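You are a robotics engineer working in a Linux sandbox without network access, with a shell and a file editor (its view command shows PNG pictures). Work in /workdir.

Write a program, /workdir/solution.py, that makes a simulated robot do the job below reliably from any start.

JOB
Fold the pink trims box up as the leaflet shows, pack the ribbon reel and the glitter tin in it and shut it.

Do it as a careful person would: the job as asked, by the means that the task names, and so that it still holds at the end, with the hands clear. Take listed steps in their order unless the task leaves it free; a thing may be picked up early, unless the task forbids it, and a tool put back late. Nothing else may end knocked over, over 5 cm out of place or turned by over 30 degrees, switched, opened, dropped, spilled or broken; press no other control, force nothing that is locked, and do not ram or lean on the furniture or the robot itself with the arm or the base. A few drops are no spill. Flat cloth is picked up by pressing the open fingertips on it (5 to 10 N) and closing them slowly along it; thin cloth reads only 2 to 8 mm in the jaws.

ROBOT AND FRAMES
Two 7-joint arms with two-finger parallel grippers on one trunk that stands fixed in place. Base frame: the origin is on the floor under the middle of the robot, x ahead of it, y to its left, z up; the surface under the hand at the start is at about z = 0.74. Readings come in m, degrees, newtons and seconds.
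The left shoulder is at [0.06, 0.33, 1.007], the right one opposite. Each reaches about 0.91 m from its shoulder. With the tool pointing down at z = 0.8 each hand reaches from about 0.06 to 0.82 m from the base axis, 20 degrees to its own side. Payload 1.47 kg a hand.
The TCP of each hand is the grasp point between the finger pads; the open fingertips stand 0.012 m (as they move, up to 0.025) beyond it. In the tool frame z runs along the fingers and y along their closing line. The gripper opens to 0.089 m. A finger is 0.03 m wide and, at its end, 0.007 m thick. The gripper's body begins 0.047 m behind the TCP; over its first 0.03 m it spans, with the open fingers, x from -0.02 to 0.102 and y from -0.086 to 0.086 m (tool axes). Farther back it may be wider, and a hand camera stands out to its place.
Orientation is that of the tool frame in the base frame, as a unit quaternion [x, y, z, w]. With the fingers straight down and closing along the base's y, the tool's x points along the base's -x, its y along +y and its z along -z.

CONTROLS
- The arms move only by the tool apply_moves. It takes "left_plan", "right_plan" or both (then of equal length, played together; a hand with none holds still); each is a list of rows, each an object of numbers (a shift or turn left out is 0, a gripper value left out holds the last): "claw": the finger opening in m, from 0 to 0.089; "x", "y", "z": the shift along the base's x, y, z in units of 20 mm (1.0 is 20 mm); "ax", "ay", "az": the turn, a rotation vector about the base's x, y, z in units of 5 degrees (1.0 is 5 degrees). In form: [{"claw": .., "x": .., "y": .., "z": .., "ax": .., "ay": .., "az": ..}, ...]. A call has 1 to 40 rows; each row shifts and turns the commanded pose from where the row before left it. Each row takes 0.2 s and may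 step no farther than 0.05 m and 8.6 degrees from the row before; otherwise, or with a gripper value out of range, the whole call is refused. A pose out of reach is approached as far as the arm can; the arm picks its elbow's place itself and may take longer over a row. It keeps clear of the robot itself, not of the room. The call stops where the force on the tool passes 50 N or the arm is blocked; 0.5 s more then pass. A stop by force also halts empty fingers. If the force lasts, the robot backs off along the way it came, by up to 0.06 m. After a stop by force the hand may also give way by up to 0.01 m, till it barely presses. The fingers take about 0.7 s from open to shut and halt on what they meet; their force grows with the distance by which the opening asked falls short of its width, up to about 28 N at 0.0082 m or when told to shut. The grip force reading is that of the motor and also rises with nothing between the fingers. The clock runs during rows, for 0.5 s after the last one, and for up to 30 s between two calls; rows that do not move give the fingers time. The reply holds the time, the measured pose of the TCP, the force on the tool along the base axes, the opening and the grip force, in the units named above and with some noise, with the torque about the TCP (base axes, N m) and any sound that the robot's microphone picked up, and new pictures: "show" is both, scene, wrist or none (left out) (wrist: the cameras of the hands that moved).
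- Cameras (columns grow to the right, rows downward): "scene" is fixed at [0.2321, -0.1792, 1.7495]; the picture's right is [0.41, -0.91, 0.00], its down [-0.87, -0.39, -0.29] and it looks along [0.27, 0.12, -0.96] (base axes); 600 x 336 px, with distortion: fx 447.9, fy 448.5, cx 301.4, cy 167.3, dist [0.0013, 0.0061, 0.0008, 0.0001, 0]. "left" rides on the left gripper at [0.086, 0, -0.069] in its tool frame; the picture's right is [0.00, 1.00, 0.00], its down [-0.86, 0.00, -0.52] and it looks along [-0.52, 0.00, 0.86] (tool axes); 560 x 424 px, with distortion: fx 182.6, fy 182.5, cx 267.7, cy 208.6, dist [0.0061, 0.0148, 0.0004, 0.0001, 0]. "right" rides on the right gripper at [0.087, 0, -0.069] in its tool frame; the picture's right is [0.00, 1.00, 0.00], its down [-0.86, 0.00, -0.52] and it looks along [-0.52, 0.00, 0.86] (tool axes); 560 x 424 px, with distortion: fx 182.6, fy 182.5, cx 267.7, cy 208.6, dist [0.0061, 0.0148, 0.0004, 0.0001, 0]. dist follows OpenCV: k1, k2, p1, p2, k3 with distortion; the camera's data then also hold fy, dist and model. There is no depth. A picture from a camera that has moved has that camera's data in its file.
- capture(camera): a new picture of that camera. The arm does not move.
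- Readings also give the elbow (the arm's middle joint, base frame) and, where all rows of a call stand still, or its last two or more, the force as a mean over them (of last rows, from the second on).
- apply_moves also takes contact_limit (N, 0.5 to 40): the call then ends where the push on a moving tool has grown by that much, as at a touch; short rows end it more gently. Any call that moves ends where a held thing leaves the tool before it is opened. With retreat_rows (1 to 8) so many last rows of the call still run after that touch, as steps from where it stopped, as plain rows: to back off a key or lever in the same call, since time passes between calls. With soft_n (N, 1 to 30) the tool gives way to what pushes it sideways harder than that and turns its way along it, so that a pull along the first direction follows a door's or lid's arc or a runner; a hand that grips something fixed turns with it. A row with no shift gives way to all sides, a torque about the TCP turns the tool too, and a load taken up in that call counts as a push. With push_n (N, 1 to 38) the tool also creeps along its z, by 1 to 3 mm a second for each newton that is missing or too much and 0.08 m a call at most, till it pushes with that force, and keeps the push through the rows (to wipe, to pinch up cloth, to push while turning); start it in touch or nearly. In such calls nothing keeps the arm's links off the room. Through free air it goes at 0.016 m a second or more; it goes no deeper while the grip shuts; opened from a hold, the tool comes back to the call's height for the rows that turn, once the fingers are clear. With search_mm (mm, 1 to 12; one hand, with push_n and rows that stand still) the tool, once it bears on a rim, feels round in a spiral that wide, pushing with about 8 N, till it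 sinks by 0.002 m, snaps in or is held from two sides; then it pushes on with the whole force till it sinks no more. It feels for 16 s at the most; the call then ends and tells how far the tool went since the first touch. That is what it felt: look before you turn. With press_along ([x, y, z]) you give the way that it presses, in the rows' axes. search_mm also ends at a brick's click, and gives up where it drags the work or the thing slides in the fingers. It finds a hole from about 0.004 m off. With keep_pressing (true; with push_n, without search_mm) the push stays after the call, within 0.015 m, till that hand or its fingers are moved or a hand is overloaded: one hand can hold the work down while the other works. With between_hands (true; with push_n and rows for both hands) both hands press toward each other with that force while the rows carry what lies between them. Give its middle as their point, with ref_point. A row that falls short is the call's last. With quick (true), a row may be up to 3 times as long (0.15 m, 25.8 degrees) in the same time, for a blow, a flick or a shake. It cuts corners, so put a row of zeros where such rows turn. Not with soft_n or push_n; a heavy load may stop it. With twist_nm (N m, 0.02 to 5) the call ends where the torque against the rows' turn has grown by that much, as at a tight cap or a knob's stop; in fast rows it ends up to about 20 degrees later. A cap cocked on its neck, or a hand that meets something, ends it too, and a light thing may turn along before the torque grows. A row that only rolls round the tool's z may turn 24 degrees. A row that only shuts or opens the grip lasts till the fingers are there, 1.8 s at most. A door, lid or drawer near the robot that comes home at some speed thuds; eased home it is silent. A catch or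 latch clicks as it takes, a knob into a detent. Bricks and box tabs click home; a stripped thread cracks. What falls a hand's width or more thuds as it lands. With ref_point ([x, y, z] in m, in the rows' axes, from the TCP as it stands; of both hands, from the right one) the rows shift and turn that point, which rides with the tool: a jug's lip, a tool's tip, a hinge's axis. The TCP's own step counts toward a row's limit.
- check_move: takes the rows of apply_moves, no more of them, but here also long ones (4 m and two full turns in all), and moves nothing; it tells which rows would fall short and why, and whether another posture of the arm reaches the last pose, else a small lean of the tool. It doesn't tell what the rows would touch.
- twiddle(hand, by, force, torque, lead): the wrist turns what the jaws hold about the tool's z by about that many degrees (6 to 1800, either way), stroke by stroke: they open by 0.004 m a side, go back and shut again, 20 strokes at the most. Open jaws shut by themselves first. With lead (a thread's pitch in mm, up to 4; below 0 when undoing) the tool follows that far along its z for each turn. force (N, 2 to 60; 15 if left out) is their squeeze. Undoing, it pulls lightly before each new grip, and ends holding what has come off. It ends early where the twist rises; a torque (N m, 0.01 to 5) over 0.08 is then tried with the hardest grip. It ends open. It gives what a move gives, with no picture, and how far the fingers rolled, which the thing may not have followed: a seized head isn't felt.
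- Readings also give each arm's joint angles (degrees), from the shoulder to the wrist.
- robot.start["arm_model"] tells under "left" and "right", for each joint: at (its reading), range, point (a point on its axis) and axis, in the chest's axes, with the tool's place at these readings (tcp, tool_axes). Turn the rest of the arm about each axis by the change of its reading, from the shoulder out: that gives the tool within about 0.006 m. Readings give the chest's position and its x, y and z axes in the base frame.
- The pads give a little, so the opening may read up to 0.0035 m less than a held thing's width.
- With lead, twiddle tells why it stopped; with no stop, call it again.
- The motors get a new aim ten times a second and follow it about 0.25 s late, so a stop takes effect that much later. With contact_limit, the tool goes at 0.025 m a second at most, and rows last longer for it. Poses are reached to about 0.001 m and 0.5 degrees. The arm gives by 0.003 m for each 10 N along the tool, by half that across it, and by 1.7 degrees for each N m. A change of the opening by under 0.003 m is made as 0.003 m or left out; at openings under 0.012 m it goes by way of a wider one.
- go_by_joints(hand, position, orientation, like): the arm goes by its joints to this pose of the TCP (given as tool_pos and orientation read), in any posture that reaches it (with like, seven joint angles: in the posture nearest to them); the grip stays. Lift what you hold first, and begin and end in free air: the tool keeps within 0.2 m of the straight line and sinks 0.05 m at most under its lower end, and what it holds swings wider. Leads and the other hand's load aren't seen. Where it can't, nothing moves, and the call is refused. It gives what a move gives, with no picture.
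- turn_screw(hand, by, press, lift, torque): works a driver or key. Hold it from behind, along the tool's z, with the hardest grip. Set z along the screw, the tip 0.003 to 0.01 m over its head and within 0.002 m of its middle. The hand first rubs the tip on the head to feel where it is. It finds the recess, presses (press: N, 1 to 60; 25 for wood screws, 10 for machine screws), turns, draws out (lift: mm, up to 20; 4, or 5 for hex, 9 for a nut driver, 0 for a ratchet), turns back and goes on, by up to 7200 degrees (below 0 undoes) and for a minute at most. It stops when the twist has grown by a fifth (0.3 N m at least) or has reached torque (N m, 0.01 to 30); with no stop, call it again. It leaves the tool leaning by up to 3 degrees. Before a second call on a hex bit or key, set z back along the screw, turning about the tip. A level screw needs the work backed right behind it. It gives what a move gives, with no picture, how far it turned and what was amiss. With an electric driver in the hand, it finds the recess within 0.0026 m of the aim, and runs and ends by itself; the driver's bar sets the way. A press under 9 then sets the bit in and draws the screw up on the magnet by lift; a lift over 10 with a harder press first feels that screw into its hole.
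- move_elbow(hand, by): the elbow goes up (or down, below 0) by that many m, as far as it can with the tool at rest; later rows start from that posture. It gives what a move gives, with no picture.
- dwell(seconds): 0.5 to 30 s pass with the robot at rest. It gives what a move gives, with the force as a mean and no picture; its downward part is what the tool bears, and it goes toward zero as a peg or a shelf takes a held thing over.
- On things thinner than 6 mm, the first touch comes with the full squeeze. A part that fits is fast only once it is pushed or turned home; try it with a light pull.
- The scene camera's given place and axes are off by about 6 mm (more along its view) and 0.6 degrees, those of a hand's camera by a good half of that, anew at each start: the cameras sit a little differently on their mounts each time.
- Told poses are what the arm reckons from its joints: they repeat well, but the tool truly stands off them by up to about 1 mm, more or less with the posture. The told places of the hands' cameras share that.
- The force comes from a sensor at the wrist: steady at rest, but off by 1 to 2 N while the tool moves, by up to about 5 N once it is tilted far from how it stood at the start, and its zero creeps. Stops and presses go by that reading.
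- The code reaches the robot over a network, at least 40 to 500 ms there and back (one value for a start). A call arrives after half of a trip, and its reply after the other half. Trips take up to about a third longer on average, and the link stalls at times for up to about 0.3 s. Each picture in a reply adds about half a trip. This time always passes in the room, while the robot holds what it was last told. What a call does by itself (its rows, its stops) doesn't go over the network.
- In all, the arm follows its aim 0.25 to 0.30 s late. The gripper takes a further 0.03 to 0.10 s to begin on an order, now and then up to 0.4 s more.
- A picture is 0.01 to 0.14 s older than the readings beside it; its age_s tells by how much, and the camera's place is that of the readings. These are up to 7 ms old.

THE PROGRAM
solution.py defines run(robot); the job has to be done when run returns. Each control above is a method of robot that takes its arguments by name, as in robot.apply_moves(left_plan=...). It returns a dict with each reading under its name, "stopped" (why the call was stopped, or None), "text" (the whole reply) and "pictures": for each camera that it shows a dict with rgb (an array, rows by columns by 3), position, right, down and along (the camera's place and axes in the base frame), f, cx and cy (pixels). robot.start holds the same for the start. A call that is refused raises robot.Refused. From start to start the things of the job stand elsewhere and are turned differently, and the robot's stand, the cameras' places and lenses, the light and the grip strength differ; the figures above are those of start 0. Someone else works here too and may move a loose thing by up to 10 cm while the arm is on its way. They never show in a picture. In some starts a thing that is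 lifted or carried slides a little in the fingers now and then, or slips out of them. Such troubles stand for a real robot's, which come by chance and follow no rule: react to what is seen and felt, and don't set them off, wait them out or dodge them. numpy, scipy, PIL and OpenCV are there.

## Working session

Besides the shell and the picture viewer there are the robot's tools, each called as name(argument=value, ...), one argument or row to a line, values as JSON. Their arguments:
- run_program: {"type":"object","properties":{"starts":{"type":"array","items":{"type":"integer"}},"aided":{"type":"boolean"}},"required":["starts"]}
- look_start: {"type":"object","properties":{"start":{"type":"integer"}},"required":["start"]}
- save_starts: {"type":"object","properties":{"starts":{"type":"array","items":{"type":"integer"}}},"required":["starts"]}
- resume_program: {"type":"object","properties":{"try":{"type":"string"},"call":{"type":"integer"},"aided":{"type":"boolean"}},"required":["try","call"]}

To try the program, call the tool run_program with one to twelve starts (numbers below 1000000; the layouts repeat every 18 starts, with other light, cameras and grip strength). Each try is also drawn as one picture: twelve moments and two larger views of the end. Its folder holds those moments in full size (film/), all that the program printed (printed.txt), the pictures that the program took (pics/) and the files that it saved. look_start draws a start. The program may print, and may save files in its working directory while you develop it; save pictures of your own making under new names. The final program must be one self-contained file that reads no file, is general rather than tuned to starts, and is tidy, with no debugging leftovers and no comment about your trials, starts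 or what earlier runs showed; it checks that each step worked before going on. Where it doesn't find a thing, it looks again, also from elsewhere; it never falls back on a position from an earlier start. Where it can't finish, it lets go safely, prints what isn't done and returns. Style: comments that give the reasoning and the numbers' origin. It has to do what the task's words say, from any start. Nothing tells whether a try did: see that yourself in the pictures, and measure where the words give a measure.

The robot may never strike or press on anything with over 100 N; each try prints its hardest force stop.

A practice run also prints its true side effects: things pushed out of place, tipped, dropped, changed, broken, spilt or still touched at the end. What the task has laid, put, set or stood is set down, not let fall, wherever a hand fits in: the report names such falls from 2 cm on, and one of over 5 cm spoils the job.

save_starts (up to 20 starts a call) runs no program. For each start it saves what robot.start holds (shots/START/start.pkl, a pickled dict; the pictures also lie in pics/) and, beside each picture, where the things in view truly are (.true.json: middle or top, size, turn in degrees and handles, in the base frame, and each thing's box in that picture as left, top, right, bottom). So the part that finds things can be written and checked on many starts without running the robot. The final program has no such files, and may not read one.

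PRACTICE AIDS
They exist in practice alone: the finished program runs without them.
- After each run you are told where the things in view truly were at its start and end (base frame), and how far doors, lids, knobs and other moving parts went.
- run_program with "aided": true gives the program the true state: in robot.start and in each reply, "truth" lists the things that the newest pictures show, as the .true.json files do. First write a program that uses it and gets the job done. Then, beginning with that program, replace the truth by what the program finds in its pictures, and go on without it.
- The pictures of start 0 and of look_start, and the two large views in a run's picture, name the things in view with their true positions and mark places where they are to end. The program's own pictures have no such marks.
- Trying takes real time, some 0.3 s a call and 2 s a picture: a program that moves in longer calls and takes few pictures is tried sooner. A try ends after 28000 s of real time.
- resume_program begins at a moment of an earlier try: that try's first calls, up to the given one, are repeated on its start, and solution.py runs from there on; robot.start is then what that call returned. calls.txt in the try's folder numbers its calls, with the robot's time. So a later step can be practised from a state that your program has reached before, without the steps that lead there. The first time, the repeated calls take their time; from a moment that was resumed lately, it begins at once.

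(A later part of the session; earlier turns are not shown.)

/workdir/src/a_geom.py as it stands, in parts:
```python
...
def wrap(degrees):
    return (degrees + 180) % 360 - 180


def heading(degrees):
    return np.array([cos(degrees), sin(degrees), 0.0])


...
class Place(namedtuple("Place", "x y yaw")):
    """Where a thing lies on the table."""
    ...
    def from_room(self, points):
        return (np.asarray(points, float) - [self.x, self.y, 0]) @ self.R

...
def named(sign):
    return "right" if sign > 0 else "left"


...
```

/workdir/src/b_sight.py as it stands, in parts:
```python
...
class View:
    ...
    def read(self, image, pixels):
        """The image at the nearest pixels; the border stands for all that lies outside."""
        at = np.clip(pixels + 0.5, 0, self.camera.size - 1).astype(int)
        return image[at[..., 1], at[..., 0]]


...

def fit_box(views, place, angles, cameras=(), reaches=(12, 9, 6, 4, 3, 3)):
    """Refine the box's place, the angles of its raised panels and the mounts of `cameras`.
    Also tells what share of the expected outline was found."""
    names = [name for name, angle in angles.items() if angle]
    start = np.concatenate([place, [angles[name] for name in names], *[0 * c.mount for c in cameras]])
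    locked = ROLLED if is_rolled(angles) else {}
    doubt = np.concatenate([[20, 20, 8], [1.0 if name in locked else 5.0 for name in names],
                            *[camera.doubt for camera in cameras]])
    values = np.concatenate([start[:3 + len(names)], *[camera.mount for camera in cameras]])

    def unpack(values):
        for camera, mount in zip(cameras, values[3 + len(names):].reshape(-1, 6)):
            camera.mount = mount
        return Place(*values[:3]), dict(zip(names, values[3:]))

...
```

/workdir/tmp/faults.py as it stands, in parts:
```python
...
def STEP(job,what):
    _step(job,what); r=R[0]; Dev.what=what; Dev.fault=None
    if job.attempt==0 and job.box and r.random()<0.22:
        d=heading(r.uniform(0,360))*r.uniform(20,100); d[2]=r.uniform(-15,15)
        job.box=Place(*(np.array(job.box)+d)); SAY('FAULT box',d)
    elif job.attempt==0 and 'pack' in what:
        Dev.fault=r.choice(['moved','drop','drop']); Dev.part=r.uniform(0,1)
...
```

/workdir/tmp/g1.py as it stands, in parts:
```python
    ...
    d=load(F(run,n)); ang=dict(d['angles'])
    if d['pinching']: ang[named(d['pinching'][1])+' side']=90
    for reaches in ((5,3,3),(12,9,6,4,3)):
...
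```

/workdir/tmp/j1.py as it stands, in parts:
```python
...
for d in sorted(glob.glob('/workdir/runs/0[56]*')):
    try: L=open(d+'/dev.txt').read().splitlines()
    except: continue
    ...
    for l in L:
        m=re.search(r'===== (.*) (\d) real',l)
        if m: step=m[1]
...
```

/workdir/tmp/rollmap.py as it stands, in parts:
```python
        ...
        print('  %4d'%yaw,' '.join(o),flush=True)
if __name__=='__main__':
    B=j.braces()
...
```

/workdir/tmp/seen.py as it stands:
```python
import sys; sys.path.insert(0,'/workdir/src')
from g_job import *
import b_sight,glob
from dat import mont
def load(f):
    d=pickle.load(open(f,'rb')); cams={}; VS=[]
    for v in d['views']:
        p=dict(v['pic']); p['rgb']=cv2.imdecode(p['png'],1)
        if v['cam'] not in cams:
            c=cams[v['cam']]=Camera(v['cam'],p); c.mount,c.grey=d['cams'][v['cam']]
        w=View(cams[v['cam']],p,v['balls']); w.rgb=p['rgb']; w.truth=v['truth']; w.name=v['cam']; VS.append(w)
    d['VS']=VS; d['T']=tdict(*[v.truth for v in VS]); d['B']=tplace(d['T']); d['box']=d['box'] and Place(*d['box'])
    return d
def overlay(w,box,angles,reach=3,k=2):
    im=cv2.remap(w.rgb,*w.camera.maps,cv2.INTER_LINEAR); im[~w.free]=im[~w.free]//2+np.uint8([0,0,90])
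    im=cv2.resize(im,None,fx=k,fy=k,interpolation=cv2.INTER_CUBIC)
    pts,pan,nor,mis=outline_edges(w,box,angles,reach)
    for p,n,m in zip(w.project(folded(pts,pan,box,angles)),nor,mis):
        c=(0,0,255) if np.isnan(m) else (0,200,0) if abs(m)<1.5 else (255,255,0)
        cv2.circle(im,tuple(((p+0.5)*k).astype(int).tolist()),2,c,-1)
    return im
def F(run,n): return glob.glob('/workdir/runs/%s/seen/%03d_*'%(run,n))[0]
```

View /workdir/tmp/m.png

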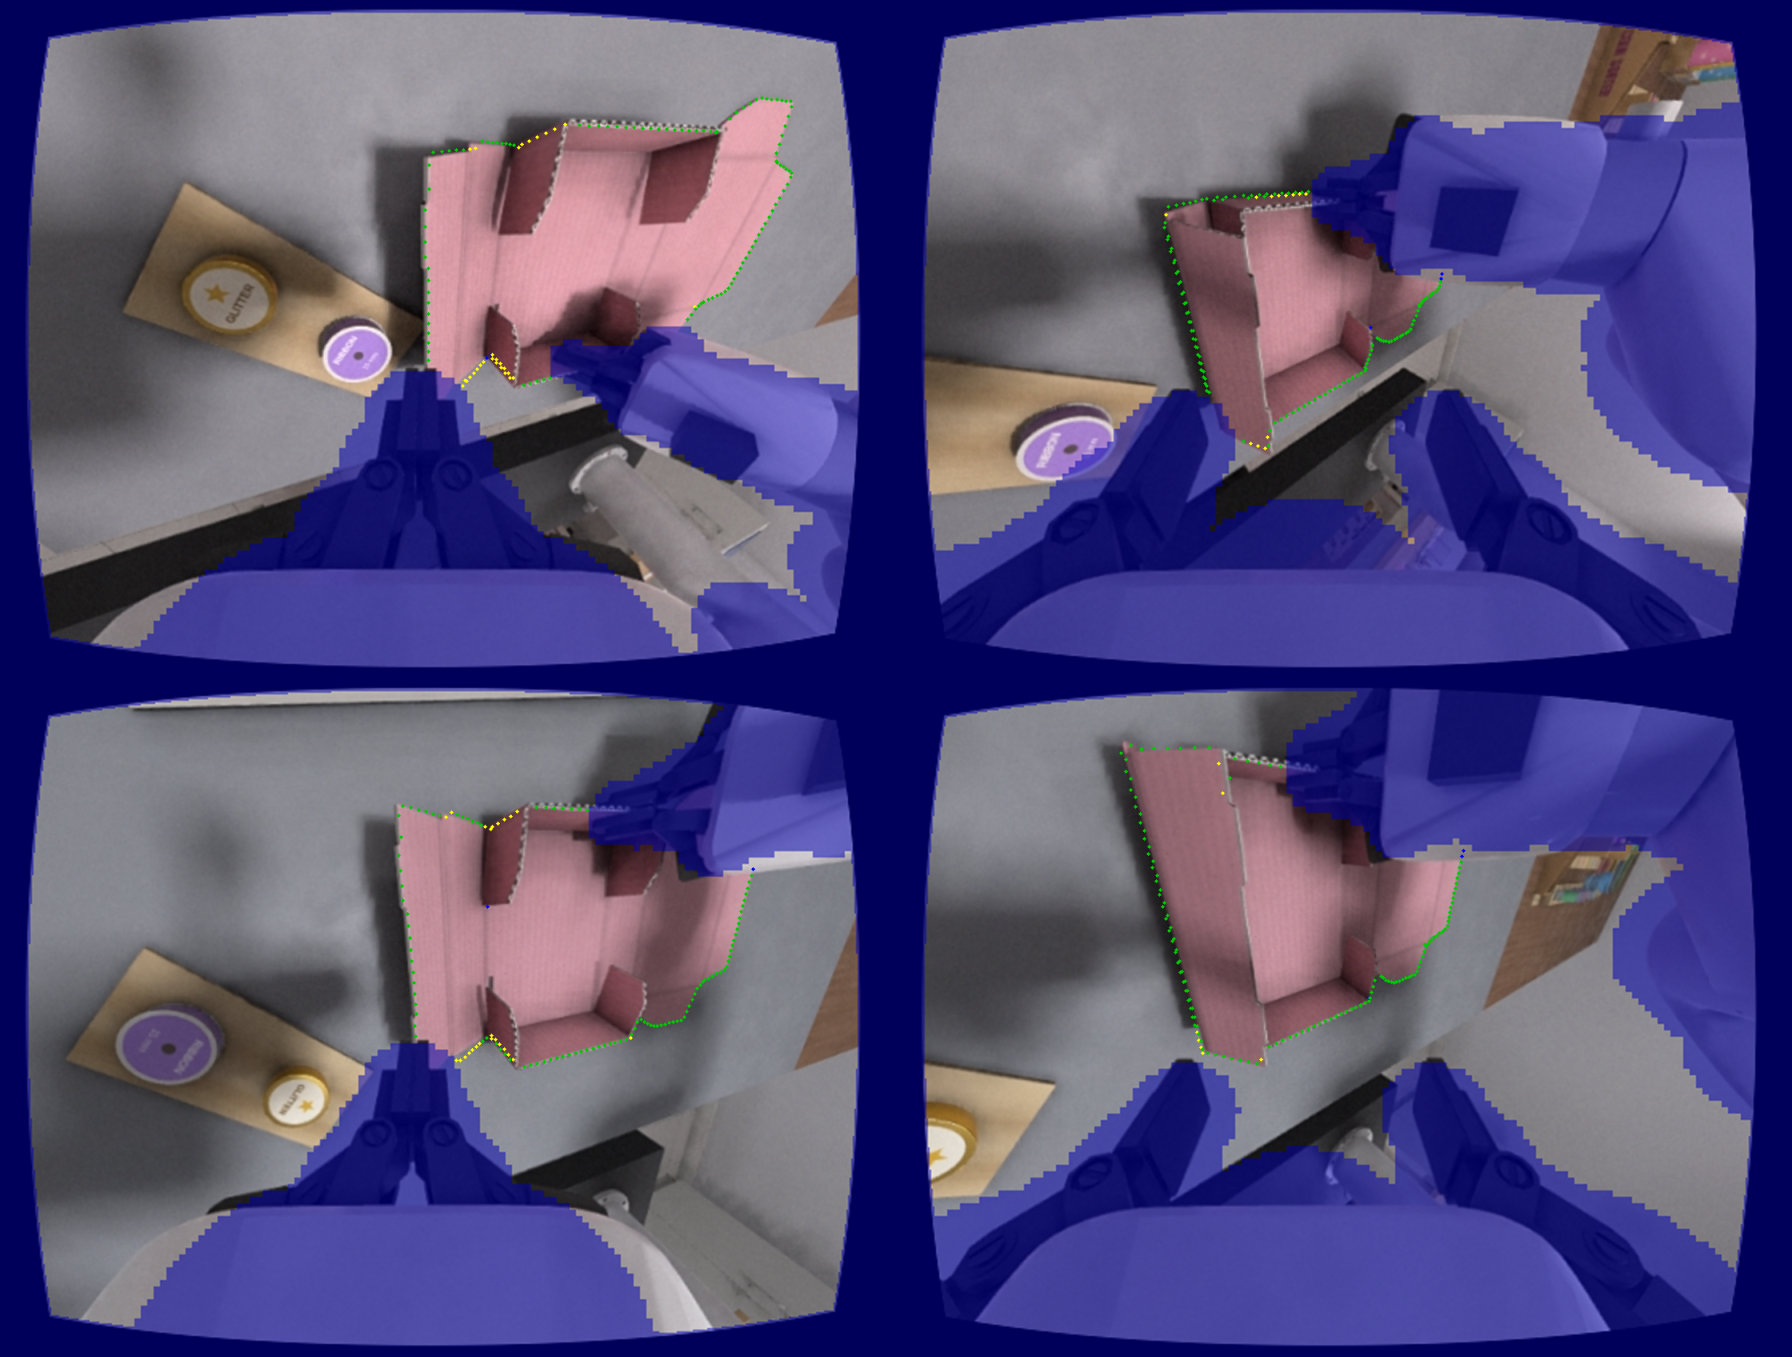

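```bash
cd /workdir/tmp && nproc && cat > g2.py <<'E'
from seen import *
from multiprocessing import Pool
def jobs():
    for r in sorted(glob.glob('/workdir/runs/06[3469]_*')):
        step=None; k=0; fault=False
        for l in open(r+'/dev.txt'):
            m=re.search(r'===== (.*) (\d) real',l)
            if m: step=m[1]; fault=False
            if 'FAULT box' in l: fault=True
            if ' plan ' in l: hold='hold' in l; k=0
            m=re.match(r'#(\d+) glance',l)
            if m:
                k+=1
                if not fault: yield r.split('/')[-1],int(m[1]),re.sub('left |right ','',step),('2nd' if k==2 else '1st')
def one(j):
    run,n,step,k=j
    try: d=load(F(run,n))
    except Exception as e: return None
    if not d['B']: return None
    ang=dict(d['angles'])
    if d['pinching']: ang[named(d['pinching'][1])+' side']=90
    B=d['B']; e=lambda b:np.array([*B.from_room([b.x,b.y,0])[:2],wrap(b.yaw-B.yaw)])
    box,fit,share=max((fit_box(d['VS'],d['box'],ang,reaches=r) for r in((5,3,3),(12,9,6,4,3))),key=lambda f:f[2])
    shift=np.subtract(box,d['box']); size=np.linalg.norm(shift*[1,1,2])
    new=Place(*(d['box']+shift*size**2/(size**2+2.5**2)))
    return j,e(d['box']),e(box),e(new),share
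if __name__=='__main__':
    J=list(jobs()); print(len(J))
    R=[r for r in Pool(8).map(one,J,8) if r]; pickle.dump(R,open('g2.pkl','wb'))
    for key in sorted({r[0][2:] for r in R}):
        S=[r for r in R if r[0][2:]==key]
        print('%-45s %3d'%(key,len(S)),*['| rms%s max%s'%(np.sqrt((a**2).mean(0)),np.abs(a).max(0)) for i in(1,2,3) for a in [np.array([r[i] for r in S])]])
E
time OMP_NUM_THREADS=1 python g2.py
```

```text
2
1048
('fold in the back ear', '1st')                71 | rms[0.6 0.7 0.1] max[1.2 2.  0.4] | rms[1.2 1.1 0.2] max[2.5 2.5 0.6] | rms[0.7 0.8 0.1] max[1.4 2.1 0.4]
('fold in the back ear', '2nd')                68 | rms[0.6 1.5 0.2] max[1.6 3.2 0.6] | rms[1.3 0.8 0.3] max[3.1 2.9 0.7] | rms[0.8 1.  0.2] max[2.1 2.  0.6]
('fold in the front ear', '1st')               82 | rms[0.6 0.7 0.1] max[1.3 2.1 0.5] | rms[0.8 1.  0.2] max[2.6 3.5 0.5] | rms[0.6 0.7 0.1] max[2.  2.2 0.4]
('fold in the front ear', '2nd')               68 | rms[0.5 0.9 0.2] max[1.5 2.3 0.3] | rms[1.3 1.2 0.2] max[4.6 3.4 0.5] | rms[0.8 0.9 0.1] max[3.7 2.5 0.3]
('fold up a side', '1st')                      54 | rms[0.6 0.6 0.2] max[1.8 1.9 0.4] | rms[0.8 1.2 0.2] max[2.5 3.8 0.6] | rms[0.6 0.7 0.2] max[1.8 2.9 0.4]
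('fold up a side', '2nd')                      54 | rms[1.3 1.  0.2] max[2.9 4.5 0.6] | rms[1.2 1.2 0.2] max[3.6 3.3 0.6] | rms[1.  0.9 0.1] max[2.4 2.9 0.4]
('fold up the lid flap', '1st')                43 | rms[0.8 0.8 0.2] max[2.5 1.6 0.5] | rms[1.2 1.3 0.2] max[2.8 3.6 0.8] | rms[0.9 0.9 0.2] max[2.2 2.5 0.5]
('fold up the lid flap', '2nd')                34 | rms[1.6 2.1 0.4] max[4.1 4.7 0.9] | rms[1.1 1.3 0.2] max[2.6 2.3 0.6] | rms[0.8 1.  0.3] max[2.  2.2 0.7]
('fold up the lid wing', '1st')               103 | rms[0.8 0.8 0.2] max[2.3 2.1 0.5] | rms[1.3 1.4 0.4] max[4.5 3.8 1.2] | rms[0.9 1.  0.3] max[3.6 2.8 0.8]
('fold up the lid wing', '2nd')                67 | rms[1.5 1.7 0.2] max[6.2 4.2 0.6] | rms[1.2 0.8 0.2] max[3.9 2.2 0.6] | rms[0.8 0.6 0.2] max[2.8 1.7 0.6]
('fold up the side', '1st')                    60 | rms[0.6 0.7 0.1] max[1.7 2.1 0.4] | rms[1.1 2.2 0.2] max[3.3 5.1 0.7] | rms[0.8 1.6 0.2] max[2.6 4.2 0.4]
('fold up the side', '2nd')                    48 | rms[1.9 1.5 0.2] max[4.2 3.6 0.5] | rms[0.8 0.9 0.2] max[3.3 2.4 0.4] | rms[0.9 0.8 0.2] max[2.5 2.  0.5]
('pack the glitter tin', '1st')                28 | rms[0.9 1.6 0.2] max[2.3 4.5 0.4] | rms[1.  1.7 0.2] max[2.  6.3 0.5] | rms[0.9 1.5 0.2] max[2.3 5.5 0.4]
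('pack the ribbon reel', '1st')                31 | rms[0.9 1.7 0.2] max[1.9 5.  0.5] | rms[1.  1.9 0.2] max[2.1 7.7 0.7] | rms[0.8 1.6 0.2] max[1.5 6.6 0.6]
('raise the front wall', '1st')                36 | rms[0.6 0.7 0.2] max[1.4 1.9 0.4] | rms[0.6 0.8 0.2] max[1.3 1.7 0.4] | rms[0.5 0.7 0.2] max[1.1 1.4 0.4]
('raise the front wall', '2nd')                34 | rms[0.5 0.7 0.2] max[1.3 2.2 0.4] | rms[1.  1.  0.3] max[2.3 3.  1. ] | rms[0.5 0.8 0.2] max[1.2 2.  0.8]
('roll the inner wall over', '1st')            48 | rms[0.6 1.  0.1] max[1.3 2.4 0.4] | rms[0.8 0.8 0.3] max[2.  1.7 0.7] | rms[0.6 0.8 0.2] max[1.4 2.3 0.5]
('roll the inner wall over', '2nd')            36 | rms[0.5 0.7 0.1] max[1.2 1.9 0.4] | rms[1.5 2.1 0.3] max[3.1 5.9 0.8] | rms[0.8 1.6 0.2] max[2.3 5.1 0.4]
('shut the lid', '1st')                        49 | rms[1.  1.6 0.3] max[2.  4.9 1. ] | rms[1.4 2.5 0.4] max[3.9 8.  0.9] | rms[1.1 2.  0.3] max[3.4 7.3 0.7]
('shut the lid', '2nd')                        34 | rms[0.7 2.9 0.2] max[1.7 7.6 0.4] | rms[1.3 1.1 0.3] max[3.1 3.3 0.6] | rms[0.8 1.3 0.2] max[2.1 2.7 0.5]
real	0m45.760s
user	1m29.553s
sys	0m0.765s
```

```bash
cd /workdir && python - <<'E'
import re
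p='src/b_sight.py'; s=open(p).read()
s=s.replace('''def fit_box(views, place, angles, cameras=(), reaches=(12, 9, 6, 4, 3, 3)):
    """Refine the box's place, the angles of its raised panels and the mounts of `cameras`.
    Also tells what share of the expected outline was found."""''','''def fit_box(views, place, angles, cameras=(), reaches=(12, 9, 6, 4, 3, 3), slack=20):
    """Refine the box's place, which is trusted to `slack`, the angles of its raised panels and
    the mounts of `cameras`. Also tells what share of the expected outline was found."""''')
s=s.replace("[[20, 20, 8], [1.0","[[slack, slack, 0.4 * slack], [1.0")
open(p,'w').write(s)
E
cd tmp && cat > g3.py <<'E'
from g2 import *
SL=(0.2,0.35,0.6,1.0,20)
def one(j):
    run,n,step,k=j
    try: d=load(F(run,n))
    except Exception as e: return None
    if not d['B']: return None
    ang=dict(d['angles'])
    if d['pinching']: ang[named(d['pinching'][1])+' side']=90
    B=d['B']; e=lambda b:np.array([*B.from_room([b.x,b.y,0])[:2],wrap(b.yaw-B.yaw)])
    out=[]
    for s in SL:
        box,fit,share=fit_box(d['VS'],d['box'],ang,reaches=(5,3,3) if s<5 else (12,9,6,4,3),slack=s); out.append([*e(box),share])
    r=np.random.default_rng(n); mv=[]
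    for m in (6,10):
        b=Place(*(np.array(B)+m*heading(r.uniform(0,360))))
        mv.append([[*e(f[0]),f[2]] for f in (fit_box(d['VS'],b,ang,reaches=(5,3,3),slack=0.35),fit_box(d['VS'],b,ang))])
    return j,e(d['box']),np.array(out),np.array(mv),bool(d['pinching'])
if __name__=='__main__':
    J=list(jobs())
    R=[r for r in Pool(2).map(one,J,8) if r]; pickle.dump(R,open('g3.pkl','wb'))
    for key in sorted({r[0][2:] for r in R}):
        S=[r for r in R if r[0][2:]==key]
        f=lambda a:'%.1f/%.1f'%(np.sqrt((a[:,:2]**2).sum(1).mean()),np.linalg.norm(a[:,:2],axis=1).max())
        print('%-38s %3d'%(' '.join(key),len(S)),f(np.array([r[1] for r in S])),'|',*[f(np.array([r[2][i] for r in S])) for i in range(len(SL))],'| gain',np.sort([100*(r[2][-1,3]-r[2][1,3]) for r in S])[-3:].round(),'min %.2f'%min(r[2][1,3] for r in S))
    for i,m in enumerate((6,10)):
        g=np.array([r[3][i,1,3]-r[3][i,0,3] for r in R]); err=np.array([np.linalg.norm(r[3][i,0,:2]) for r in R])
        print(m,'gain pct',np.percentile(100*g,[5,25,50,75]),'tight err pct',np.percentile(err,[25,50,75,95]),'bad&unnoticed',((g<0.12)&(err>3)).mean())
E
time OMP_NUM_THREADS=1 python g3.py
```

```text
fold in the back ear 1st                71 1.0/2.1 | 1.0/2.1 1.0/2.0 1.0/2.2 1.3/2.7 1.6/3.4 | gain [12. 13. 19.] min 0.63
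fold in the back ear 2nd                68 1.6/3.2 | 1.5/3.0 1.3/2.9 1.2/2.5 1.2/2.7 1.5/3.1 | gain [24. 25. 31.] min 0.60
fold in the front ear 1st               82 0.9/2.1 | 0.9/2.1 0.9/2.0 0.9/2.0 0.9/2.0 1.3/3.7 | gain [3. 3. 9.] min 0.84
fold in the front ear 2nd               68 1.0/2.3 | 1.0/2.2 0.9/2.2 1.0/2.0 1.3/2.6 1.8/4.8 | gain [38. 39. 45.] min 0.50
fold up a side 1st                      54 0.9/2.0 | 0.9/1.9 0.9/1.8 0.9/1.9 1.0/2.1 1.4/4.1 | gain [7. 8. 9.] min 0.68
fold up a side 2nd                      54 1.6/5.4 | 1.5/5.3 1.5/5.1 1.4/4.6 1.5/3.5 1.7/3.6 | gain [51. 54. 61.] min 0.31
fold up the lid flap 1st                43 1.2/2.7 | 1.2/2.4 1.2/2.6 1.4/3.0 1.5/3.3 1.8/3.8 | gain [18. 21. 27.] min 0.54
fold up the lid flap 2nd                34 2.6/4.7 | 2.5/4.6 2.3/4.4 1.9/3.9 1.4/2.4 1.7/2.9 | gain [36. 36. 40.] min 0.42
fold up the lid wing 1st               103 1.2/2.5 | 1.1/2.5 1.1/2.7 1.3/3.2 1.5/3.6 1.9/4.9 | gain [25. 35. 50.] min 0.28
fold up the lid wing 2nd                67 2.3/6.3 | 2.2/6.2 2.0/5.9 1.4/4.5 1.1/2.9 1.5/4.0 | gain [61. 62. 63.] min 0.24
fold up the side 1st                    60 0.9/2.2 | 0.9/2.1 0.9/2.1 1.1/2.7 1.5/4.1 2.5/5.6 | gain [13. 14. 25.] min 0.73
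fold up the side 2nd                    48 2.4/4.8 | 2.2/4.6 1.9/4.3 1.4/3.2 1.1/2.8 1.2/4.1 | gain [55. 59. 59.] min 0.35
pack the glitter tin 1st                28 1.8/4.5 | 1.8/4.6 1.7/4.7 1.6/5.0 1.6/5.5 1.9/6.5 | gain [ 8. 16. 16.] min 0.53
pack the ribbon reel 1st                31 1.9/5.0 | 1.8/4.9 1.7/4.8 1.6/5.2 1.7/5.9 2.0/6.7 | gain [10. 13. 23.] min 0.49
raise the front wall 1st                36 1.0/2.0 | 0.9/1.9 0.9/1.8 0.8/1.6 0.8/1.6 1.0/2.1 | gain [10. 11. 12.] min 0.84
raise the front wall 2nd                34 0.8/2.3 | 0.8/2.2 0.8/1.9 0.9/2.3 1.2/2.7 1.5/3.3 | gain [12. 14. 28.] min 0.57
roll the inner wall over 1st            48 1.1/2.5 | 1.1/2.4 1.1/2.3 1.0/2.2 1.0/2.2 1.1/2.1 | gain [ 8. 11. 12.] min 0.77
roll the inner wall over 2nd            36 0.9/2.0 | 0.9/1.9 0.8/1.8 1.0/2.0 1.3/2.6 2.6/5.9 | gain [12. 15. 19.] min 0.49
shut the lid 1st                        49 1.9/4.9 | 1.8/4.9 1.7/4.8 1.6/4.6 1.7/4.4 2.9/8.1 | gain [26. 27. 31.] min 0.48
shut the lid 2nd                        34 3.0/7.6 | 2.9/7.6 2.8/7.5 2.7/7.0 2.4/5.8 1.7/3.7 | gain [17. 20. 25.] min 0.57
6 gain pct [11.8 25.9 38.3 54.1] tight err pct [5.6 5.7 5.8 5.9] bad&unnoticed 0.05057251908396947
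10 gain pct [26.6 43.1 57.4 71. ] tight err pct [ 9.8  9.9  9.9 10. ] bad&unnoticed 0.013358778625954198
real	2m17.392s
user	4m29.991s
sys	0m0.603s
```

```bash
cd /workdir && for r in runs/066_* runs/069_*; do echo -n "${r#runs/}: "; awk '/fold up the lid flap/,/zzz/' $r/dev.txt | grep -E "survey|=====" | sed -E 's/.*===== (\w+ \w+ \w+).*/\n   \1/; s/.*share (\S+) (err[^|]*).*/\1 \2/' | tr -d '\n' | sed 's/fold up the/F/g; s/pack the //g; s/shut the//g; s/err//g; s/  */ /g' | cut -c1-230; echo; done; grep -h survey runs/069_start228/dev.txt | tail -3
```

```text
066_start198:  F0.87/381 [-0.4 -0.4] -0.3 ribbon0.88/375 [-0.8 0.2] -0.2 glitter0.87/375 [-0.6 -0.5] -0.2 lid0.87/800 [-2.2 3.6] -0.4 end real 1302

066_start199:  F0.93/455 [0.8 1.4] -0.1 ribbon0.95/447 [0.1 1.6] -0.2 glitter0.95/453 [0.4 1.6] -0.2 lid0.93/348 [-0.8 -0.6] -0.1 0.92/855 [-1. -1.7] 0.0 end real 1513

066_start200:  F0.88/391 [-1.2 -0.7] 0.2 ribbon0.89/395 [-1.5 -0.7] 0.1 glitter0.89/391 [-1.3 -0.7] 0.1 lid0.92/666 [-2.3 2.2] 0.0 end real 1358

066_start201:  F0.87/365 [-1.8 0. ] -0.3 ribbon0.90/370 [-0. 0.1] 0.3 glitter0.93/365 [-0.3 0.1] 0.2 lid0.90/377 [-0.5 -2.7] -0.0 0.91/805 [-1.5 -2.5] 0.2 end real 1350

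066_start202:  F0.89/410 [ 1.6 -1.5] 0.4 ribbon0.88/402 [ 1.9 -0.9] 0.4 glitter0.88/398 [ 1.3 -1.2] 0.3 lid0.91/834 [-0. -3.2] -0.2 end real 1514

066_start203:  F0.94/376 [0.4 0.1] 0.0 0.92/364 [0. 0.] -0.1 ribbon0.93/381 [ 0.1 -0.4] -0.0 glitter0.93/380 [ 0.1 -0.3] -0.1 lid0.90/784 [-0.4 -1.4] -0.2 end real 1497

066_start204:  F0.92/439 [-1.3 1. ] -0.1 0.92/453 [-1.3 2. ] 0.1 ribbon0.94/453 [-1. 1.9] -0.2 glitter0.93/456 [-1.3 1.9] -0.2 lid0.90/456 [-1.3 2.1] -0.1 0.89/964 [-0.5 2. ] 0.5 end real 1394

066_start206:  F0.94/298 [-1. 1.5] -0.3 ribbon0.93/322 [-1.1 1.6] -0.4 glitter0.95/320 [-0.7 1.1] -0.3 lid0.90/776 [-1.4 2. ] 0.1 lid0.88/786 [-1.4 1.9] 0.1 lid0.90/786 [-1.6 1.7] 0.2 lid0.90/784 [-1.7 1.8] 0.1 lid0.89/780 [-1.6 1.7] 0.0 end re

066_start210:  F0.96/423 [0. 0.1] 0.1 0.96/443 [-0. -0.7] -0.1 ribbon0.96/419 [-0.2 -0.7] -0.0 glitter0.96/420 [ 0. -0.6] 0.1 lid0.90/758 [ 0.3 -0.9] -0.1 end real 1547

066_start211:  F0.91/372 [0.3 0.3] 0.0 ribbon0.93/362 [ 0.2 -0.1] -0.1 glitter0.91/371 [ 0.3 -0.1] -0.1 lid0.93/733 [-0.3 0.9] -0.1 end real 1366

066_start212:  F0.90/345 [0.5 0.9] -0.1 ribbon0.89/350 [0.1 1. ] -0.2 glitter0.93/328 [0.3 0.8] -0.0 lid0.83/827 [-1.6 2.6] -0.4 end real 1306

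066_start215:  F0.91/396 [-1.8 -2.3] -0.3 ribbon0.90/402 [-1.8 -2.4] -0.3 glitter0.90/392 [-1.5 -2. ] -0.3 lid0.92/388 [-1.8 -0.7] -0.3 0.93/826 [-1.7 -3.8] 0.2 end real 1422

069_start221:  F0.91/453 [-0. 0.7] 0.1 0.93/455 [-0.1 0.8] 0.2 F0.93/446 [0.3 0. ] 0.2 ribbon0.95/444 [-0.2 -0.8] 0.0 ribbon0.95/444 [-0.2 -0.8] 0.0 glitter0.37/361 [ 0.8 35.7] 0.3 0.95/414 [ 0.7 -0.1] 0.2 glitter end real 1542

069_start223:  F0.92/352 [0.8 0.8] 0.0 0.93/346 [1.2 0.6] 0.1 ribbon0.95/351 [1. 0.5] 0.2 ribbon0.96/352 [1.2 0.7] 0.3 glitter0.33/370 [ -0.4 -68. ] -0.0 0.94/356 [0.4 0.7] 0.0 glitter0.95/352 [1.2 0.4] 0.2 glitter0.92/352 [1.2 0.4] 0.1 glitter

069_start224:  F0.86/438 [0.7 0.2] -0.0 0.92/442 [-0.4 -2.9] -0.0 ribbon0.14/415 [-127.6 3.3] -7.5 0.91/448 [ 0.9 -4.4] 0.4 ribbon0.91/422 [ 1.4 -4.4] 0.4 glitter end real 1303

069_start225:  F0.85/468 [-1. 1.5] -0.4 F0.88/482 [-0. -0.5] -0.2 ribbon0.87/493 [-0.2 -0.6] -0.3 ribbon0.86/491 [-0.3 -0.8] -0.2 glitter0.86/493 [-0.1 -0.6] -0.2 glitter0.88/491 [-0.2 -0.3] -0.1 lid0.88/455 [-0.2 0.6] -0.1 end real 1760

069_start226: 
069_start227:  F0.88/365 [0.1 0.2] -0.1 ribbon0.88/389 [-0. 0.6] 0.1 glitter0.48/357 [-1.8 38.7] -0.2 0.89/368 [-0.8 0.2] -0.1 glitter0.85/381 [0.1 0.5] -0.1 glitter0.90/383 [-0.8 1.2] -0.0 glitter end real 1495

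069_start228:  F0.93/415 [-1. 0.3] -0.3 0.96/422 [-0.6 -1.2] -0.1 ribbon0.96/428 [-0.6 -1.1] -0.1 ribbon0.95/427 [-0.7 -1.1] -0.0 glitter0.94/412 [-1.1 -0.3] -0.2 glitter0.95/422 [-1. -0.3] -0.2 lid0.94/426 [-1.5 -1.1] -0.5 lid0.96/426 [-0.8 -1

069_start231:  F0.90/323 [1.4 0.9] -0.0 ribbon0.92/339 [-1.9 0.9] -0.3 ribbon0.94/335 [-1.3 0.9] -0.3 glitter end real 1308

069_start232:  F0.95/364 [ 0.6 -0.3] 0.3 ribbon0.95/368 [ 0.2 -0.2] 0.2 glitter0.94/307 [-0.1 -1. ] 0.1 lid0.95/454 [ 0.5 -0.7] 0.2 0.93/707 [ 0.7 -2.2] 0.2 end real 1701

069_start233:  F0.17/417 [ 1.1 -101.4] 1.1 0.92/389 [ 0.4 -0.2] -0.5 F0.95/358 [ 0.3 -0.9] -0.5 0.95/385 [ 0.1 -1.7] -0.5 ribbon0.91/396 [ 0.1 -1.2] -0.5 ribbon0.88/389 [-0. -0.9] -0.4 glitter0.94/395 [-0.2 -1.6] -0.5 lid0.96/390 [ 0.6 -1.1] -0

#472 survey 429 -160 178.0 share 0.96/426 err[-0.8 -1.3] -0.0 | FW=89/90 WT=82/82 IW=97/97 LF=74/75 RS=90/90 RLW=99/99 RBE=93/95 RFE=90/? LS=89/89 LLW=99/99 LBE=93/94 LFE=90/90 | best 93:0 80:-12 70:-18
#495 survey 430 -159 178.0 share 0.94/443 err[ 0.3 -1.2] 0.2 | FW=89/90 WT=82/82 IW=97/97 LF=74/75 RS=91/90 RLW=99/99 RBE=92/95 RFE=90/? LS=89/90 LLW=98/99 LBE=93/98 LFE=90/90 | best 93:0 0:-2 80:-13
#539 survey 432 -152 177.6 share 0.91/720 err[-0.7 -1.5] -0.1 | FW=88/90 WT=82/82 IW=97/97 BW=83/88 lid=95/93 LF=90/86 RS=91/90 RLW=83/99 RBE=90/93 RFE=90/? LS=89/90 LLW=90/99 LBE=90/93 LFE=90/? | best 88/90/90/90/90/90/90:0 85/84/90/90/90/90/90:-48 82/80/90/90/90/90/90:-185
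```

```bash
cd /workdir && for r in runs/066_* runs/069_* runs/064_*; do echo "${r#runs/}: $(awk '/roll the inner/,/fold up the right lid/' $r/dev.txt | grep -E ' plan .* hold' | head -1 | sed 's/.*plan //; s/score.*hold//' | tr -s ' ')"; awk '/roll the inner/,/fold up the right lid/' $r/dev.txt | grep -E "FW=.*box" | head -2 | sed 's/[LR]BE=[0-9]* //g; s/ e\[[^]]*\]//; s/[LR]S=[0-9]* //g' | tr -s ' ' | cut -c1-130; done
```

```text
066_start198: left [-91.5 18. 26. ] z[ 0. -53. -85.] x[ 0. 85. -53.]
#224 l tip[ 35.4 -48.2 56.3] F[-0. 1.9 1.2] w50 FW=84 IW=36 LFE=89 RFE=89 WT=77 box[-0.1 0.1]
#225 l tip[ 35.2 -55.7 8.4] F[-0.4 0.7 0.1] w36 FW=88 IW=61 LFE=90 RFE=90 WT=90 box[0. 0.3]
066_start199: left [-91.5 18. 26. ] z[ 0. -53. -85.] x[ 0. 85. -53.]
#229 l tip[ 35. -48.6 55.6] F[0.4 1.7 1.3] w50 FW=85 IW=37 LFE=89 RFE=89 WT=76 box[-0.7 -0. ]
#230 l tip[ 35.2 -55.9 8.8] F[-0.6 0.3 1.3] w35 FW=89 IW=58 LFE=90 RFE=90 WT=94 box[-0.3 0.7] :: stopped in row 21 (left hand): th
066_start200: left [91.5 0. 26. ] z[ 0. -53. -85.] x[ 0. 85. -53.]
#210 l tip[ -0.2 -48.3 52.8] F[-0.4 1. 1.1] w51 FW=86 IW=25 LFE=89 RFE=89 WT=86 box[ 0.7 -1. ]
#211 l tip[ 0.3 -56.3 5.4] F[-1. -0.5 0.8] w36 FW=89 IW=53 LFE=90 RFE=90 WT=96 box[1.3 0. ] :: stopped in row 21 (left hand): the 
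066_start201: left [91.5 18. 26. ] z[ 0. -53. -85.] x[ 0. 85. -53.]
#212 l tip[ 34.3 -49.5 55.5] F[-0.4 1.4 1.5] w51 FW=86 IW=27 LFE=89 RFE=89 WT=85 box[ 0.3 -0.2]
#213 l tip[ 34.9 -56.5 9. ] F[ 0.9 -0.7 2.5] w34 FW=89 IW=54 LFE=90 RFE=90 WT=97 box[ 0.3 -0.2]
066_start202: left [-91.5 18. 26. ] z[ 0. -53. -85.] x[ 0. 85. -53.]
#244 l tip[ 35.5 -48.3 55.8] F[-0.4 0.6 0.8] w50 FW=85 IW=35 LFE=89 RFE=89 WT=77 box[-1.1 -1. ]
#245 l tip[ 35.3 -55.6 8.8] F[ 0.4 -1.8 1.6] w35 FW=89 IW=57 LFE=90 RFE=90 WT=96 box[-0.8 0.5]
066_start203: right [-91.5 0. 26. ] z[ 0. -34. -94.] x[ 0. -94. 34.]
#229 r tip[ 35.6 -48.1 56.2] F[0.7 2.1 1.2] w50 FW=84 IW=28 LFE=89 RFE=89 WT=83 box[-2.3 -2.1]
#230 r tip[ 34.4 -56. 9.3] F[-0.2 -0.2 1.5] w35 FW=89 IW=55 LFE=90 RFE=90 WT=97 box[-1.6 0.2] :: stopped in row 21 (right hand): t
066_start204: left [91.5 0. 26. ] z[ 0. -69. -72.] x[ 0. -72. 69.]
#228 l tip[ -0.4 -48.1 52.3] F[0.5 0.8 1.1] w50 FW=86 IW=26 LFE=89 RFE=89 WT=86 box[ 0.4 -0.9]
#229 l tip[ -0.5 -55.8 6.1] F[ 0.5 -1.1 2.3] w35 FW=89 IW=54 LFE=90 RFE=90 WT=97 box[0.1 0.2] :: stopped in row 21 (left hand): th
066_start206: left [91.5 0. 26. ] z[ 0. -69. -72.] x[ 0. -72. 69.]
#240 l tip[ 0.1 -48.3 52.4] F[0.2 1.5 1.8] w50 FW=86 IW=28 LFE=89 RFE=89 WT=84 box[ 0.4 -1.4]
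#241 l tip[ -0.4 -56.2 6.8] F[-0.2 -1.3 1.2] w34 FW=89 IW=55 LFE=90 RFE=90 WT=97 box[ 0.3 -0.1] :: stopped in row 21 (left hand): 
066_start210: left [91.5 0. 26. ] z[ 0. -53. -85.] x[ 0. 85. -53.]
#208 l tip[ -0.2 -49.6 53.1] F[0.2 1.4 1.2] w50 FW=86 IW=26 LFE=89 RFE=89 WT=85 box[-0.6 -0.8]
#209 l tip[ -0.4 -56.1 6.2] F[ 0.3 -0.1 2.3] w36 FW=89 IW=53 LFE=90 RFE=90 WT=97 box[-0.6 -0.2] :: stopped in row 21 (left hand): 
066_start211: left [-91.5 18. 26. ] z[ 0. -53. -85.] x[ 0. 85. -53.]
#239 l tip[ 34.8 -48.6 55.7] F[0.1 1.7 0.7] w50 FW=86 IW=29 LFE=89 RFE=89 WT=83 box[-0.8 -0.8]
#240 l tip[ 35.3 -55.4 10.1] F[-0.8 0.3 0.6] w35 FW=89 IW=54 LFE=90 RFE=90 WT=97 box[-0.4 0.3] :: stopped in row 21 (left hand): t
066_start212: left [91.5 18. 26. ] z[ 0. -53. -85.] x[ 0. 85. -53.]
#228 l tip[ -0.4 -48.2 53.5] F[0.8 1.5 1.4] w50 FW=86 IW=24 LFE=89 RFE=89 WT=85 box[ 0.4 -3.7]
#229 l tip[ -1.8 -56.8 8.3] F[-1.6 -2.5 4.7] w36 FW=89 IW=53 LFE=90 RFE=90 WT=97 box[ 0.1 -1.1]
066_start215: left [91.5 0. 26. ] z[ 0. -53. -85.] x[ 0. 85. -53.]
#225 l tip[ 0.1 -48.3 52.7] F[-0.2 2. 1.2] w50 FW=86 IW=27 LFE=89 RFE=89 WT=84 box[ 0.8 -0.8]
#226 l tip[ -0.8 -52.4 19. ] F[0.2 0.7 2.5] w45 FW=88 IW=33 LFE=90 RFE=90 WT=96 box[0.8 0.7] :: stopped in row 18 (left hand): the
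069_start221: right [-91.5 18. 26. ] z[ 0. -34. -94.] x[ 0. -94. 34.]
#257 r tip[ 35.2 -48.6 55.4] F[0.3 1.2 1.1] w50 FW=85 IW=31 LFE=89 RFE=89 WT=82 box[-2. -0.6]
#258 r tip[ 34.8 -55.8 9.9] F[ 0.3 -0.1 0.9] w34 FW=89 IW=56 LFE=90 RFE=90 WT=97 box[-2.2 0.6] :: stopped in row 21 (right hand): 
069_start223: left [-91.5 18. 26. ] z[ 0. -53. -85.] x[ 0. 85. -53.]
#207 l tip[ 35.2 -47.3 56.8] F[-0.3 2.1 1.7] w51 FW=84 IW=29 LFE=89 RFE=89 WT=80 box[-1.9 -5. ]
#208 l tip[ 31.2 -59.2 18. ] F[ 2.1 -2.2 4. ] w40 FW=49 IW=29 LFE=96 RFE=99 WT=88 box[-0.8 0.2] :: stopped in row 21 (left hand): 
069_start224: left [91.5 0. 26. ] z[ 0. -34. -94.] x[ 0. 94. -34.]
#251 l tip[-34.1 -48.1 55.8] F[1.1 1.3 1.1] w50 FW=85 IW=29 LFE=89 RFE=89 WT=83 box[ 1. -1.2]
#252 l tip[-34.2 -55.3 9. ] F[0.1 0.4 1.8] w37 FW=89 IW=54 LFE=90 RFE=90 WT=96 box[ 1. -0.5] :: stopped in row 21 (left hand): the
069_start225: left [-91.5 18. 26. ] z[ 0. -53. -85.] x[ 0. 85. -53.]
#271 l tip[ 35.4 -48.2 56.2] F[0.4 1. 1.7] w51 FW=86 IW=26 LFE=89 RFE=89 WT=85 box[-0.7 -2.8]
#272 l tip[ 35. -57. 10.1] F[ 0.4 -0.2 2. ] w34 FW=89 IW=56 LFE=90 RFE=90 WT=97 box[ 0.1 -1.5] :: stopped in row 21 (left hand): t
069_start226: left [91.5 0. 26. ] z[ 0. -53. -85.] x[ 0. 85. -53.]
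#226 l tip[ -0.5 -49.7 53.3] F[ 0.7 -1.1 1.5] w50 FW=55 IW=20 LFE=82 RFE=87 WT=82 box[-0.1 -5.2]
#227 l tip[ -3.2 -56.7 15.3] F[ 0.7 -0.7 3.4] w41 FW=62 IW=23 LFE=107 RFE=90 WT=88 box[-0. -3.6] :: stopped in row 21 (left hand):
069_start227: left [-91.5 18. 26. ] z[ 0. -53. -85.] x[ 0. 85. -53.]
#256 l tip[ 35.2 -48.3 56. ] F[-0.2 1.4 1. ] w50 FW=86 IW=30 LFE=89 RFE=89 WT=82 box[ 0. -0.2]
#257 l tip[ 34.6 -54.3 16.2] F[-0.3 -0. 0.6] w36 FW=88 IW=47 LFE=90 RFE=90 WT=97 box[0.5 0.9] :: stopped in row 19 (left hand): th
069_start228: left [91.5 0. 26. ] z[ 0. -53. -85.] x[ 0. 85. -53.]
#231 l tip[ 0.2 -47.8 52.6] F[0.4 1.3 1. ] w50 FW=86 IW=27 LFE=89 RFE=89 WT=85 box[ 0.4 -0.1]
#232 l tip[ 0.1 -55.8 5.4] F[-0. 0.1 1.2] w34 FW=89 IW=54 LFE=90 RFE=90 WT=97 box[0.2 0.5]
069_start231: left [91.5 0. 26. ] z[ 0. -53. -85.] x[ 0. 85. -53.]
#222 l tip[ 0.1 -48.8 52.4] F[-0.2 3. 1.1] w50 FW=86 IW=29 LFE=89 RFE=89 WT=84 box[-0.7 0.2]
#223 l tip[ -0.1 -55.2 5.4] F[-0.1 2.6 -0.1] w36 FW=89 IW=52 LFE=90 RFE=90 WT=97 box[-0.7 0.2] :: stopped in row 21 (left hand): t
069_start232: left [-91.5 18. 26. ] z[ 0. -53. -85.] x[ 0. 85. -53.]
#287 l tip[ 35. -48.4 55.9] F[0.3 1.3 1.2] w50 FW=84 IW=35 LFE=89 RFE=89 WT=76 box[-2.4 -3.4]
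#288 l tip[ 34.4 -56.7 10.3] F[-0.2 -2. 2.8] w36 FW=89 IW=54 LFE=90 RFE=90 WT=97 box[-1.7 -1.5]
069_start233: left [91.5 0. 26. ] z[ 0. -53. -85.] x[ 0. 85. -53.]
#242 l tip[ 0.2 -48.9 53. ] F[0.9 1.9 1.7] w50 FW=86 IW=29 LFE=89 RFE=89 WT=84 box[-0.9 0.5]
#243 l tip[ -0.2 -55.7 7.2] F[0.5 0.5 3.4] w34 FW=89 IW=55 LFE=90 RFE=90 WT=97 box[-0.9 0.5]
064_start101: 
064_start102: 
064_start103: 
064_start104: 
064_start105: 
064_start106: 
064_start107: 
064_start108: 
064_start109: 
064_start110: 
064_start111: 
064_start117: 
```

```bash
cd /workdir && tail -22 runs/069_start225/dev.txt | cut -c1-200; cat runs/069_start225/printed.txt | cut -c1-400 | head -12; cat src/b_arm.py
```

```text
#574   l jump [ -4 -49   0 154   0  76  -4]
#576   r jump [  4   1   4 101   0  78   8]
#578   r jump [-50 -36  -2 146  -1  70 -51]
#580   l jump [ 38 -17   1 110 -15  85 -51]
#582   l jump [ -4 -49   0 153   0  76  -4]
#584   r jump [  4   1   4 101   0  78   8]
#586   r jump [-50 -36  -2 147  -1  70 -51]
#588   l jump [ 38 -16   2 110 -15  85 -50]
#590   l jump [ -4 -49   0 153   0  76  -4]
#592   r jump [  3   1   6 101   0  78   8]
#594   r jump [-50 -36  -2 147  -1  70 -51]
#596   l jump [ 38 -17   1 110 -15  85 -51]
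#598   l jump [ -5 -49   0 154   0  75  -4]
#600   r jump [  4   1   4 101   0  78   8]
#602   r jump [-50 -36  -2 147  -1  70 -51]
#604   l jump [ 38 -17   1 110 -14  84 -51]
#606   l jump [ -5 -49   0 154   0  75  -5]
#608   r jump [  3   1   5 101   0  78   8]
#610   r jump [-50 -37  -2 147  -1  70 -51]
#612   l jump [ 38 -16   1 110 -15  85 -51]
#614   l jump [ -4 -49   0 154   0  75  -4]
#614 ===== end real 1760 sim 1387
While trying to fold in the right front ear: the box is not where it was.
While trying to fold up the lid flap: the box is not where it was.
While trying to pack the ribbon reel: the fingers met something on their way down.
While trying to pack the glitter tin: the held thing left the tool.
While looking at the box: the left arm found no way: it found no way there; nothing moved.
While looking at the box: the left arm found no way: it found no way there; nothing moved.
While looking at the box: the left arm found no way: it found no way there; nothing moved.
While looking at the box: the left arm found no way: it found no way there; nothing moved.
While looking at the box: the left arm found no way: it found no way there; nothing moved.
While looking at the box: the left arm found no way: it found no way there; nothing moved.
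Stopped: the box does not look as it should. Not done: shut the lid.
from a_geom import *

# ---------------------------------------------------------------------------------------
# The arms. The robot keeps clear of itself only by stopping short, and not of the room at
# all, so postures are chosen beforehand on a model made of balls.

CAMERA_MOUNT = np.array([86.0, 0, -69])
# Tool x, y, z and radius: the camera, its bracket, the body's front corner, the body and the wrist.
BODY_BALLS = np.array([(*CAMERA_MOUNT, 24), (55, 0, -100, 16), (14, 0, -62, 24), (0, 0, -80, 38),
                       (0, 0, -115, 42), (0, 0, -155, 42), (0, 0, -200, 45), (0, 0, -247, 48)])
HAND_RADII = np.concatenate([[14, 14, 16, 16, 18, 18, 20, 20], BODY_BALLS[:, 3]])
ARM_RADII = np.concatenate([HAND_RADII, [55, 45, 42, 42, 50, 70, 60, 60, 60, 70]])
# The robot's own guard keeps a hand farther from the other upper arm and shoulder than their size calls for.
BERTHS = np.concatenate([ARM_RADII[:-4], [80, 85, 90, 135]])
FINGER_BALLS, SHOULDER_BALLS = 6, 3  # the first and the last so many


def hand_balls(p, R, width):
    """Centres of the balls that cover a hand (fingers, knuckles and the rest) for any number of poses."""
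    p, R, width = np.reshape(p, (-1, 3)), np.reshape(R, (-1, 3, 3)), np.ravel(width)
    local = np.zeros((len(p), len(HAND_RADII), 3))
    local[:, :6, 1] = (width[:, None] / 2 + [2, 2, 4, 4, 8, 8]) * np.tile([1, -1], 3)
    local[:, :6, 2] = tip_reach(width)[:, None] - [16, 16, 37, 37, 58, 58]
    local[:, 6:8, 1] = np.outer(25 + 0.46 * width, [1, -1])
    local[:, 6:8, 2] = -58
    local[:, 8:] = BODY_BALLS[:, :3]
    return p[:, None] + local @ R.transpose(0, 2, 1)


def underside(way):
    """The height of a hand's lowest part."""
    return (hand_balls(*way[:3])[0, :, 2] - HAND_RADII).min()


class Arm:
    def __init__(self, start, hand):
        model = start["arm_model"][hand]
        axes = np.array(start["chest axes"])
        origin = np.array(start["chest position"]) * 1000 - TABLE * Z
        self.zero = np.array(model["at"], float)
        self.limits = np.array(model["range"], float)
        self.points = np.array(model["point"]) * 1000 @ axes + origin
        self.axes = np.array([unit(axis) for axis in model["axis"]]) @ axes
        self.tcp = np.array(model["tcp"]) * 1000 @ axes + origin
        self.tool = Rotation.from_matrix((np.array(model["tool_axes"]) @ axes).T).as_matrix()
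        self.skew = np.array([np.cross(np.eye(3), axis) for axis in self.axes])
        # The two arms are alike but count their odd joints in opposite senses.
        self.sense = np.sign(self.axes[0, 2])

    def forward(self, joints):
        """TCP, tool axes, joint points and joint axes for rows of joint angles."""
        change = np.reshape(joints, (-1, 7)) - self.zero
        R, shift = np.tile(np.eye(3), (len(change), 1, 1)), np.zeros((len(change), 3))
        points, axes = np.zeros((2, len(change), 7, 3))
        for i, skew in enumerate(self.skew):
            points[:, i], axes[:, i] = R @ self.points[i] + shift, R @ self.axes[i]
            angle = change[:, i, None, None]
            R = R @ (np.eye(3) + sin(angle) * skew + (1 - cos(angle)) * (skew @ skew))
            shift = points[:, i] - R @ self.points[i]
        return R @ self.tcp + shift, R @ self.tool, points, axes

    def solve(self, p, R, swivel):
        """Joint angles for poses, with the elbow swung `swivel` degrees out of the upright
        plane, and the ease of each posture: the degrees it has to spare (below 0: not reached)."""
        p, R = np.reshape(p, (-1, 3)), np.reshape(R, (-1, 3, 3))
        out = p - 200 * R[:, :, 2] - self.points[0]
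        joints = np.tile([0.0, 20, 0, 100, 0, 60, 0], (len(p), 1))
        joints[:, 2] = swivel
        joints[:, 0] = self.sense * np.degrees(np.arctan2(out[:, 1], out[:, 0])) - joints[:, 2]
        free = [0, 1, 3, 4, 5]
        for _ in range(22):
            tcp, tool, points, axes = self.forward(joints)
            miss = np.hstack([p - tcp, 300 * (R[:, :, 2] - tool[:, :, 2])])
            slope = np.concatenate([np.cross(axes, tcp[:, None] - points),
                                    300 * np.cross(axes, tool[:, None, :, 2])], 2)[:, free]
            step = np.linalg.solve(slope @ slope.transpose(0, 2, 1) + 100 * np.eye(5),
                                   slope @ miss[..., None])[..., 0]
            joints[:, free] += np.degrees(step / np.maximum(1, np.abs(step).max(1) / 0.4)[:, None])
        # The last joint only rolls the tool, so it follows from the rest.
        _, tool, _, axes = self.forward(joints)
        have, want = tool[:, :, 0], R[:, :, 0]
        joints[:, 6] += np.degrees(np.arctan2((np.cross(have, want) * axes[:, 6]).sum(1),
                                              (have * want).sum(1)))
        joints = wrap(joints)
        spare = np.minimum(joints - self.limits[:, 0], self.limits[:, 1] - joints).min(1)
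        # The elbow is straight at 23 degrees. The wrist is straight at 0, where the arm's own
        # solver swings it about unforeseeably.
        ease = np.minimum.reduce([spare + 10, joints[:, 3] - 25, 1.5 * (joints[:, 5] - 5)])
        return joints, np.where((np.abs(miss).max(1) < 1.5) & (spare > 0), ease, -100.0)

    def balls(self, joints, width):
        tcp, tool, points, axes = self.forward(joints)
        wrist, elbow = points[:, 5], points[:, 3]
        side, back = -self.sense * axes[:, 5], -self.sense * axes[:, 4]
        links = [wrist, wrist + 70 * side, wrist + 75 * side + 80 * back,
                 wrist + 40 * side + 160 * back, wrist + 240 * back, *np.linspace(elbow, points[:, 1], 5)]
        return np.concatenate([hand_balls(tcp, tool, np.broadcast_to(width, len(tcp))),
                               np.stack(links, 1)], 1)


def gaps(balls, radii, points, sizes=0):
    """For each set of balls, the least gap to any of the given points (or balls of `sizes`)."""
    points = np.reshape(points, (-1, 3))
    flat = balls.reshape(-1, 3)
    squares = (flat ** 2).sum(1)[:, None] + (points ** 2).sum(1) - 2 * flat @ points.T
    nearest = (np.sqrt(np.maximum(squares, 0)) - sizes).min(1, initial=1000)
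    return (nearest.reshape(balls.shape[:2]) - radii).min(1)
```

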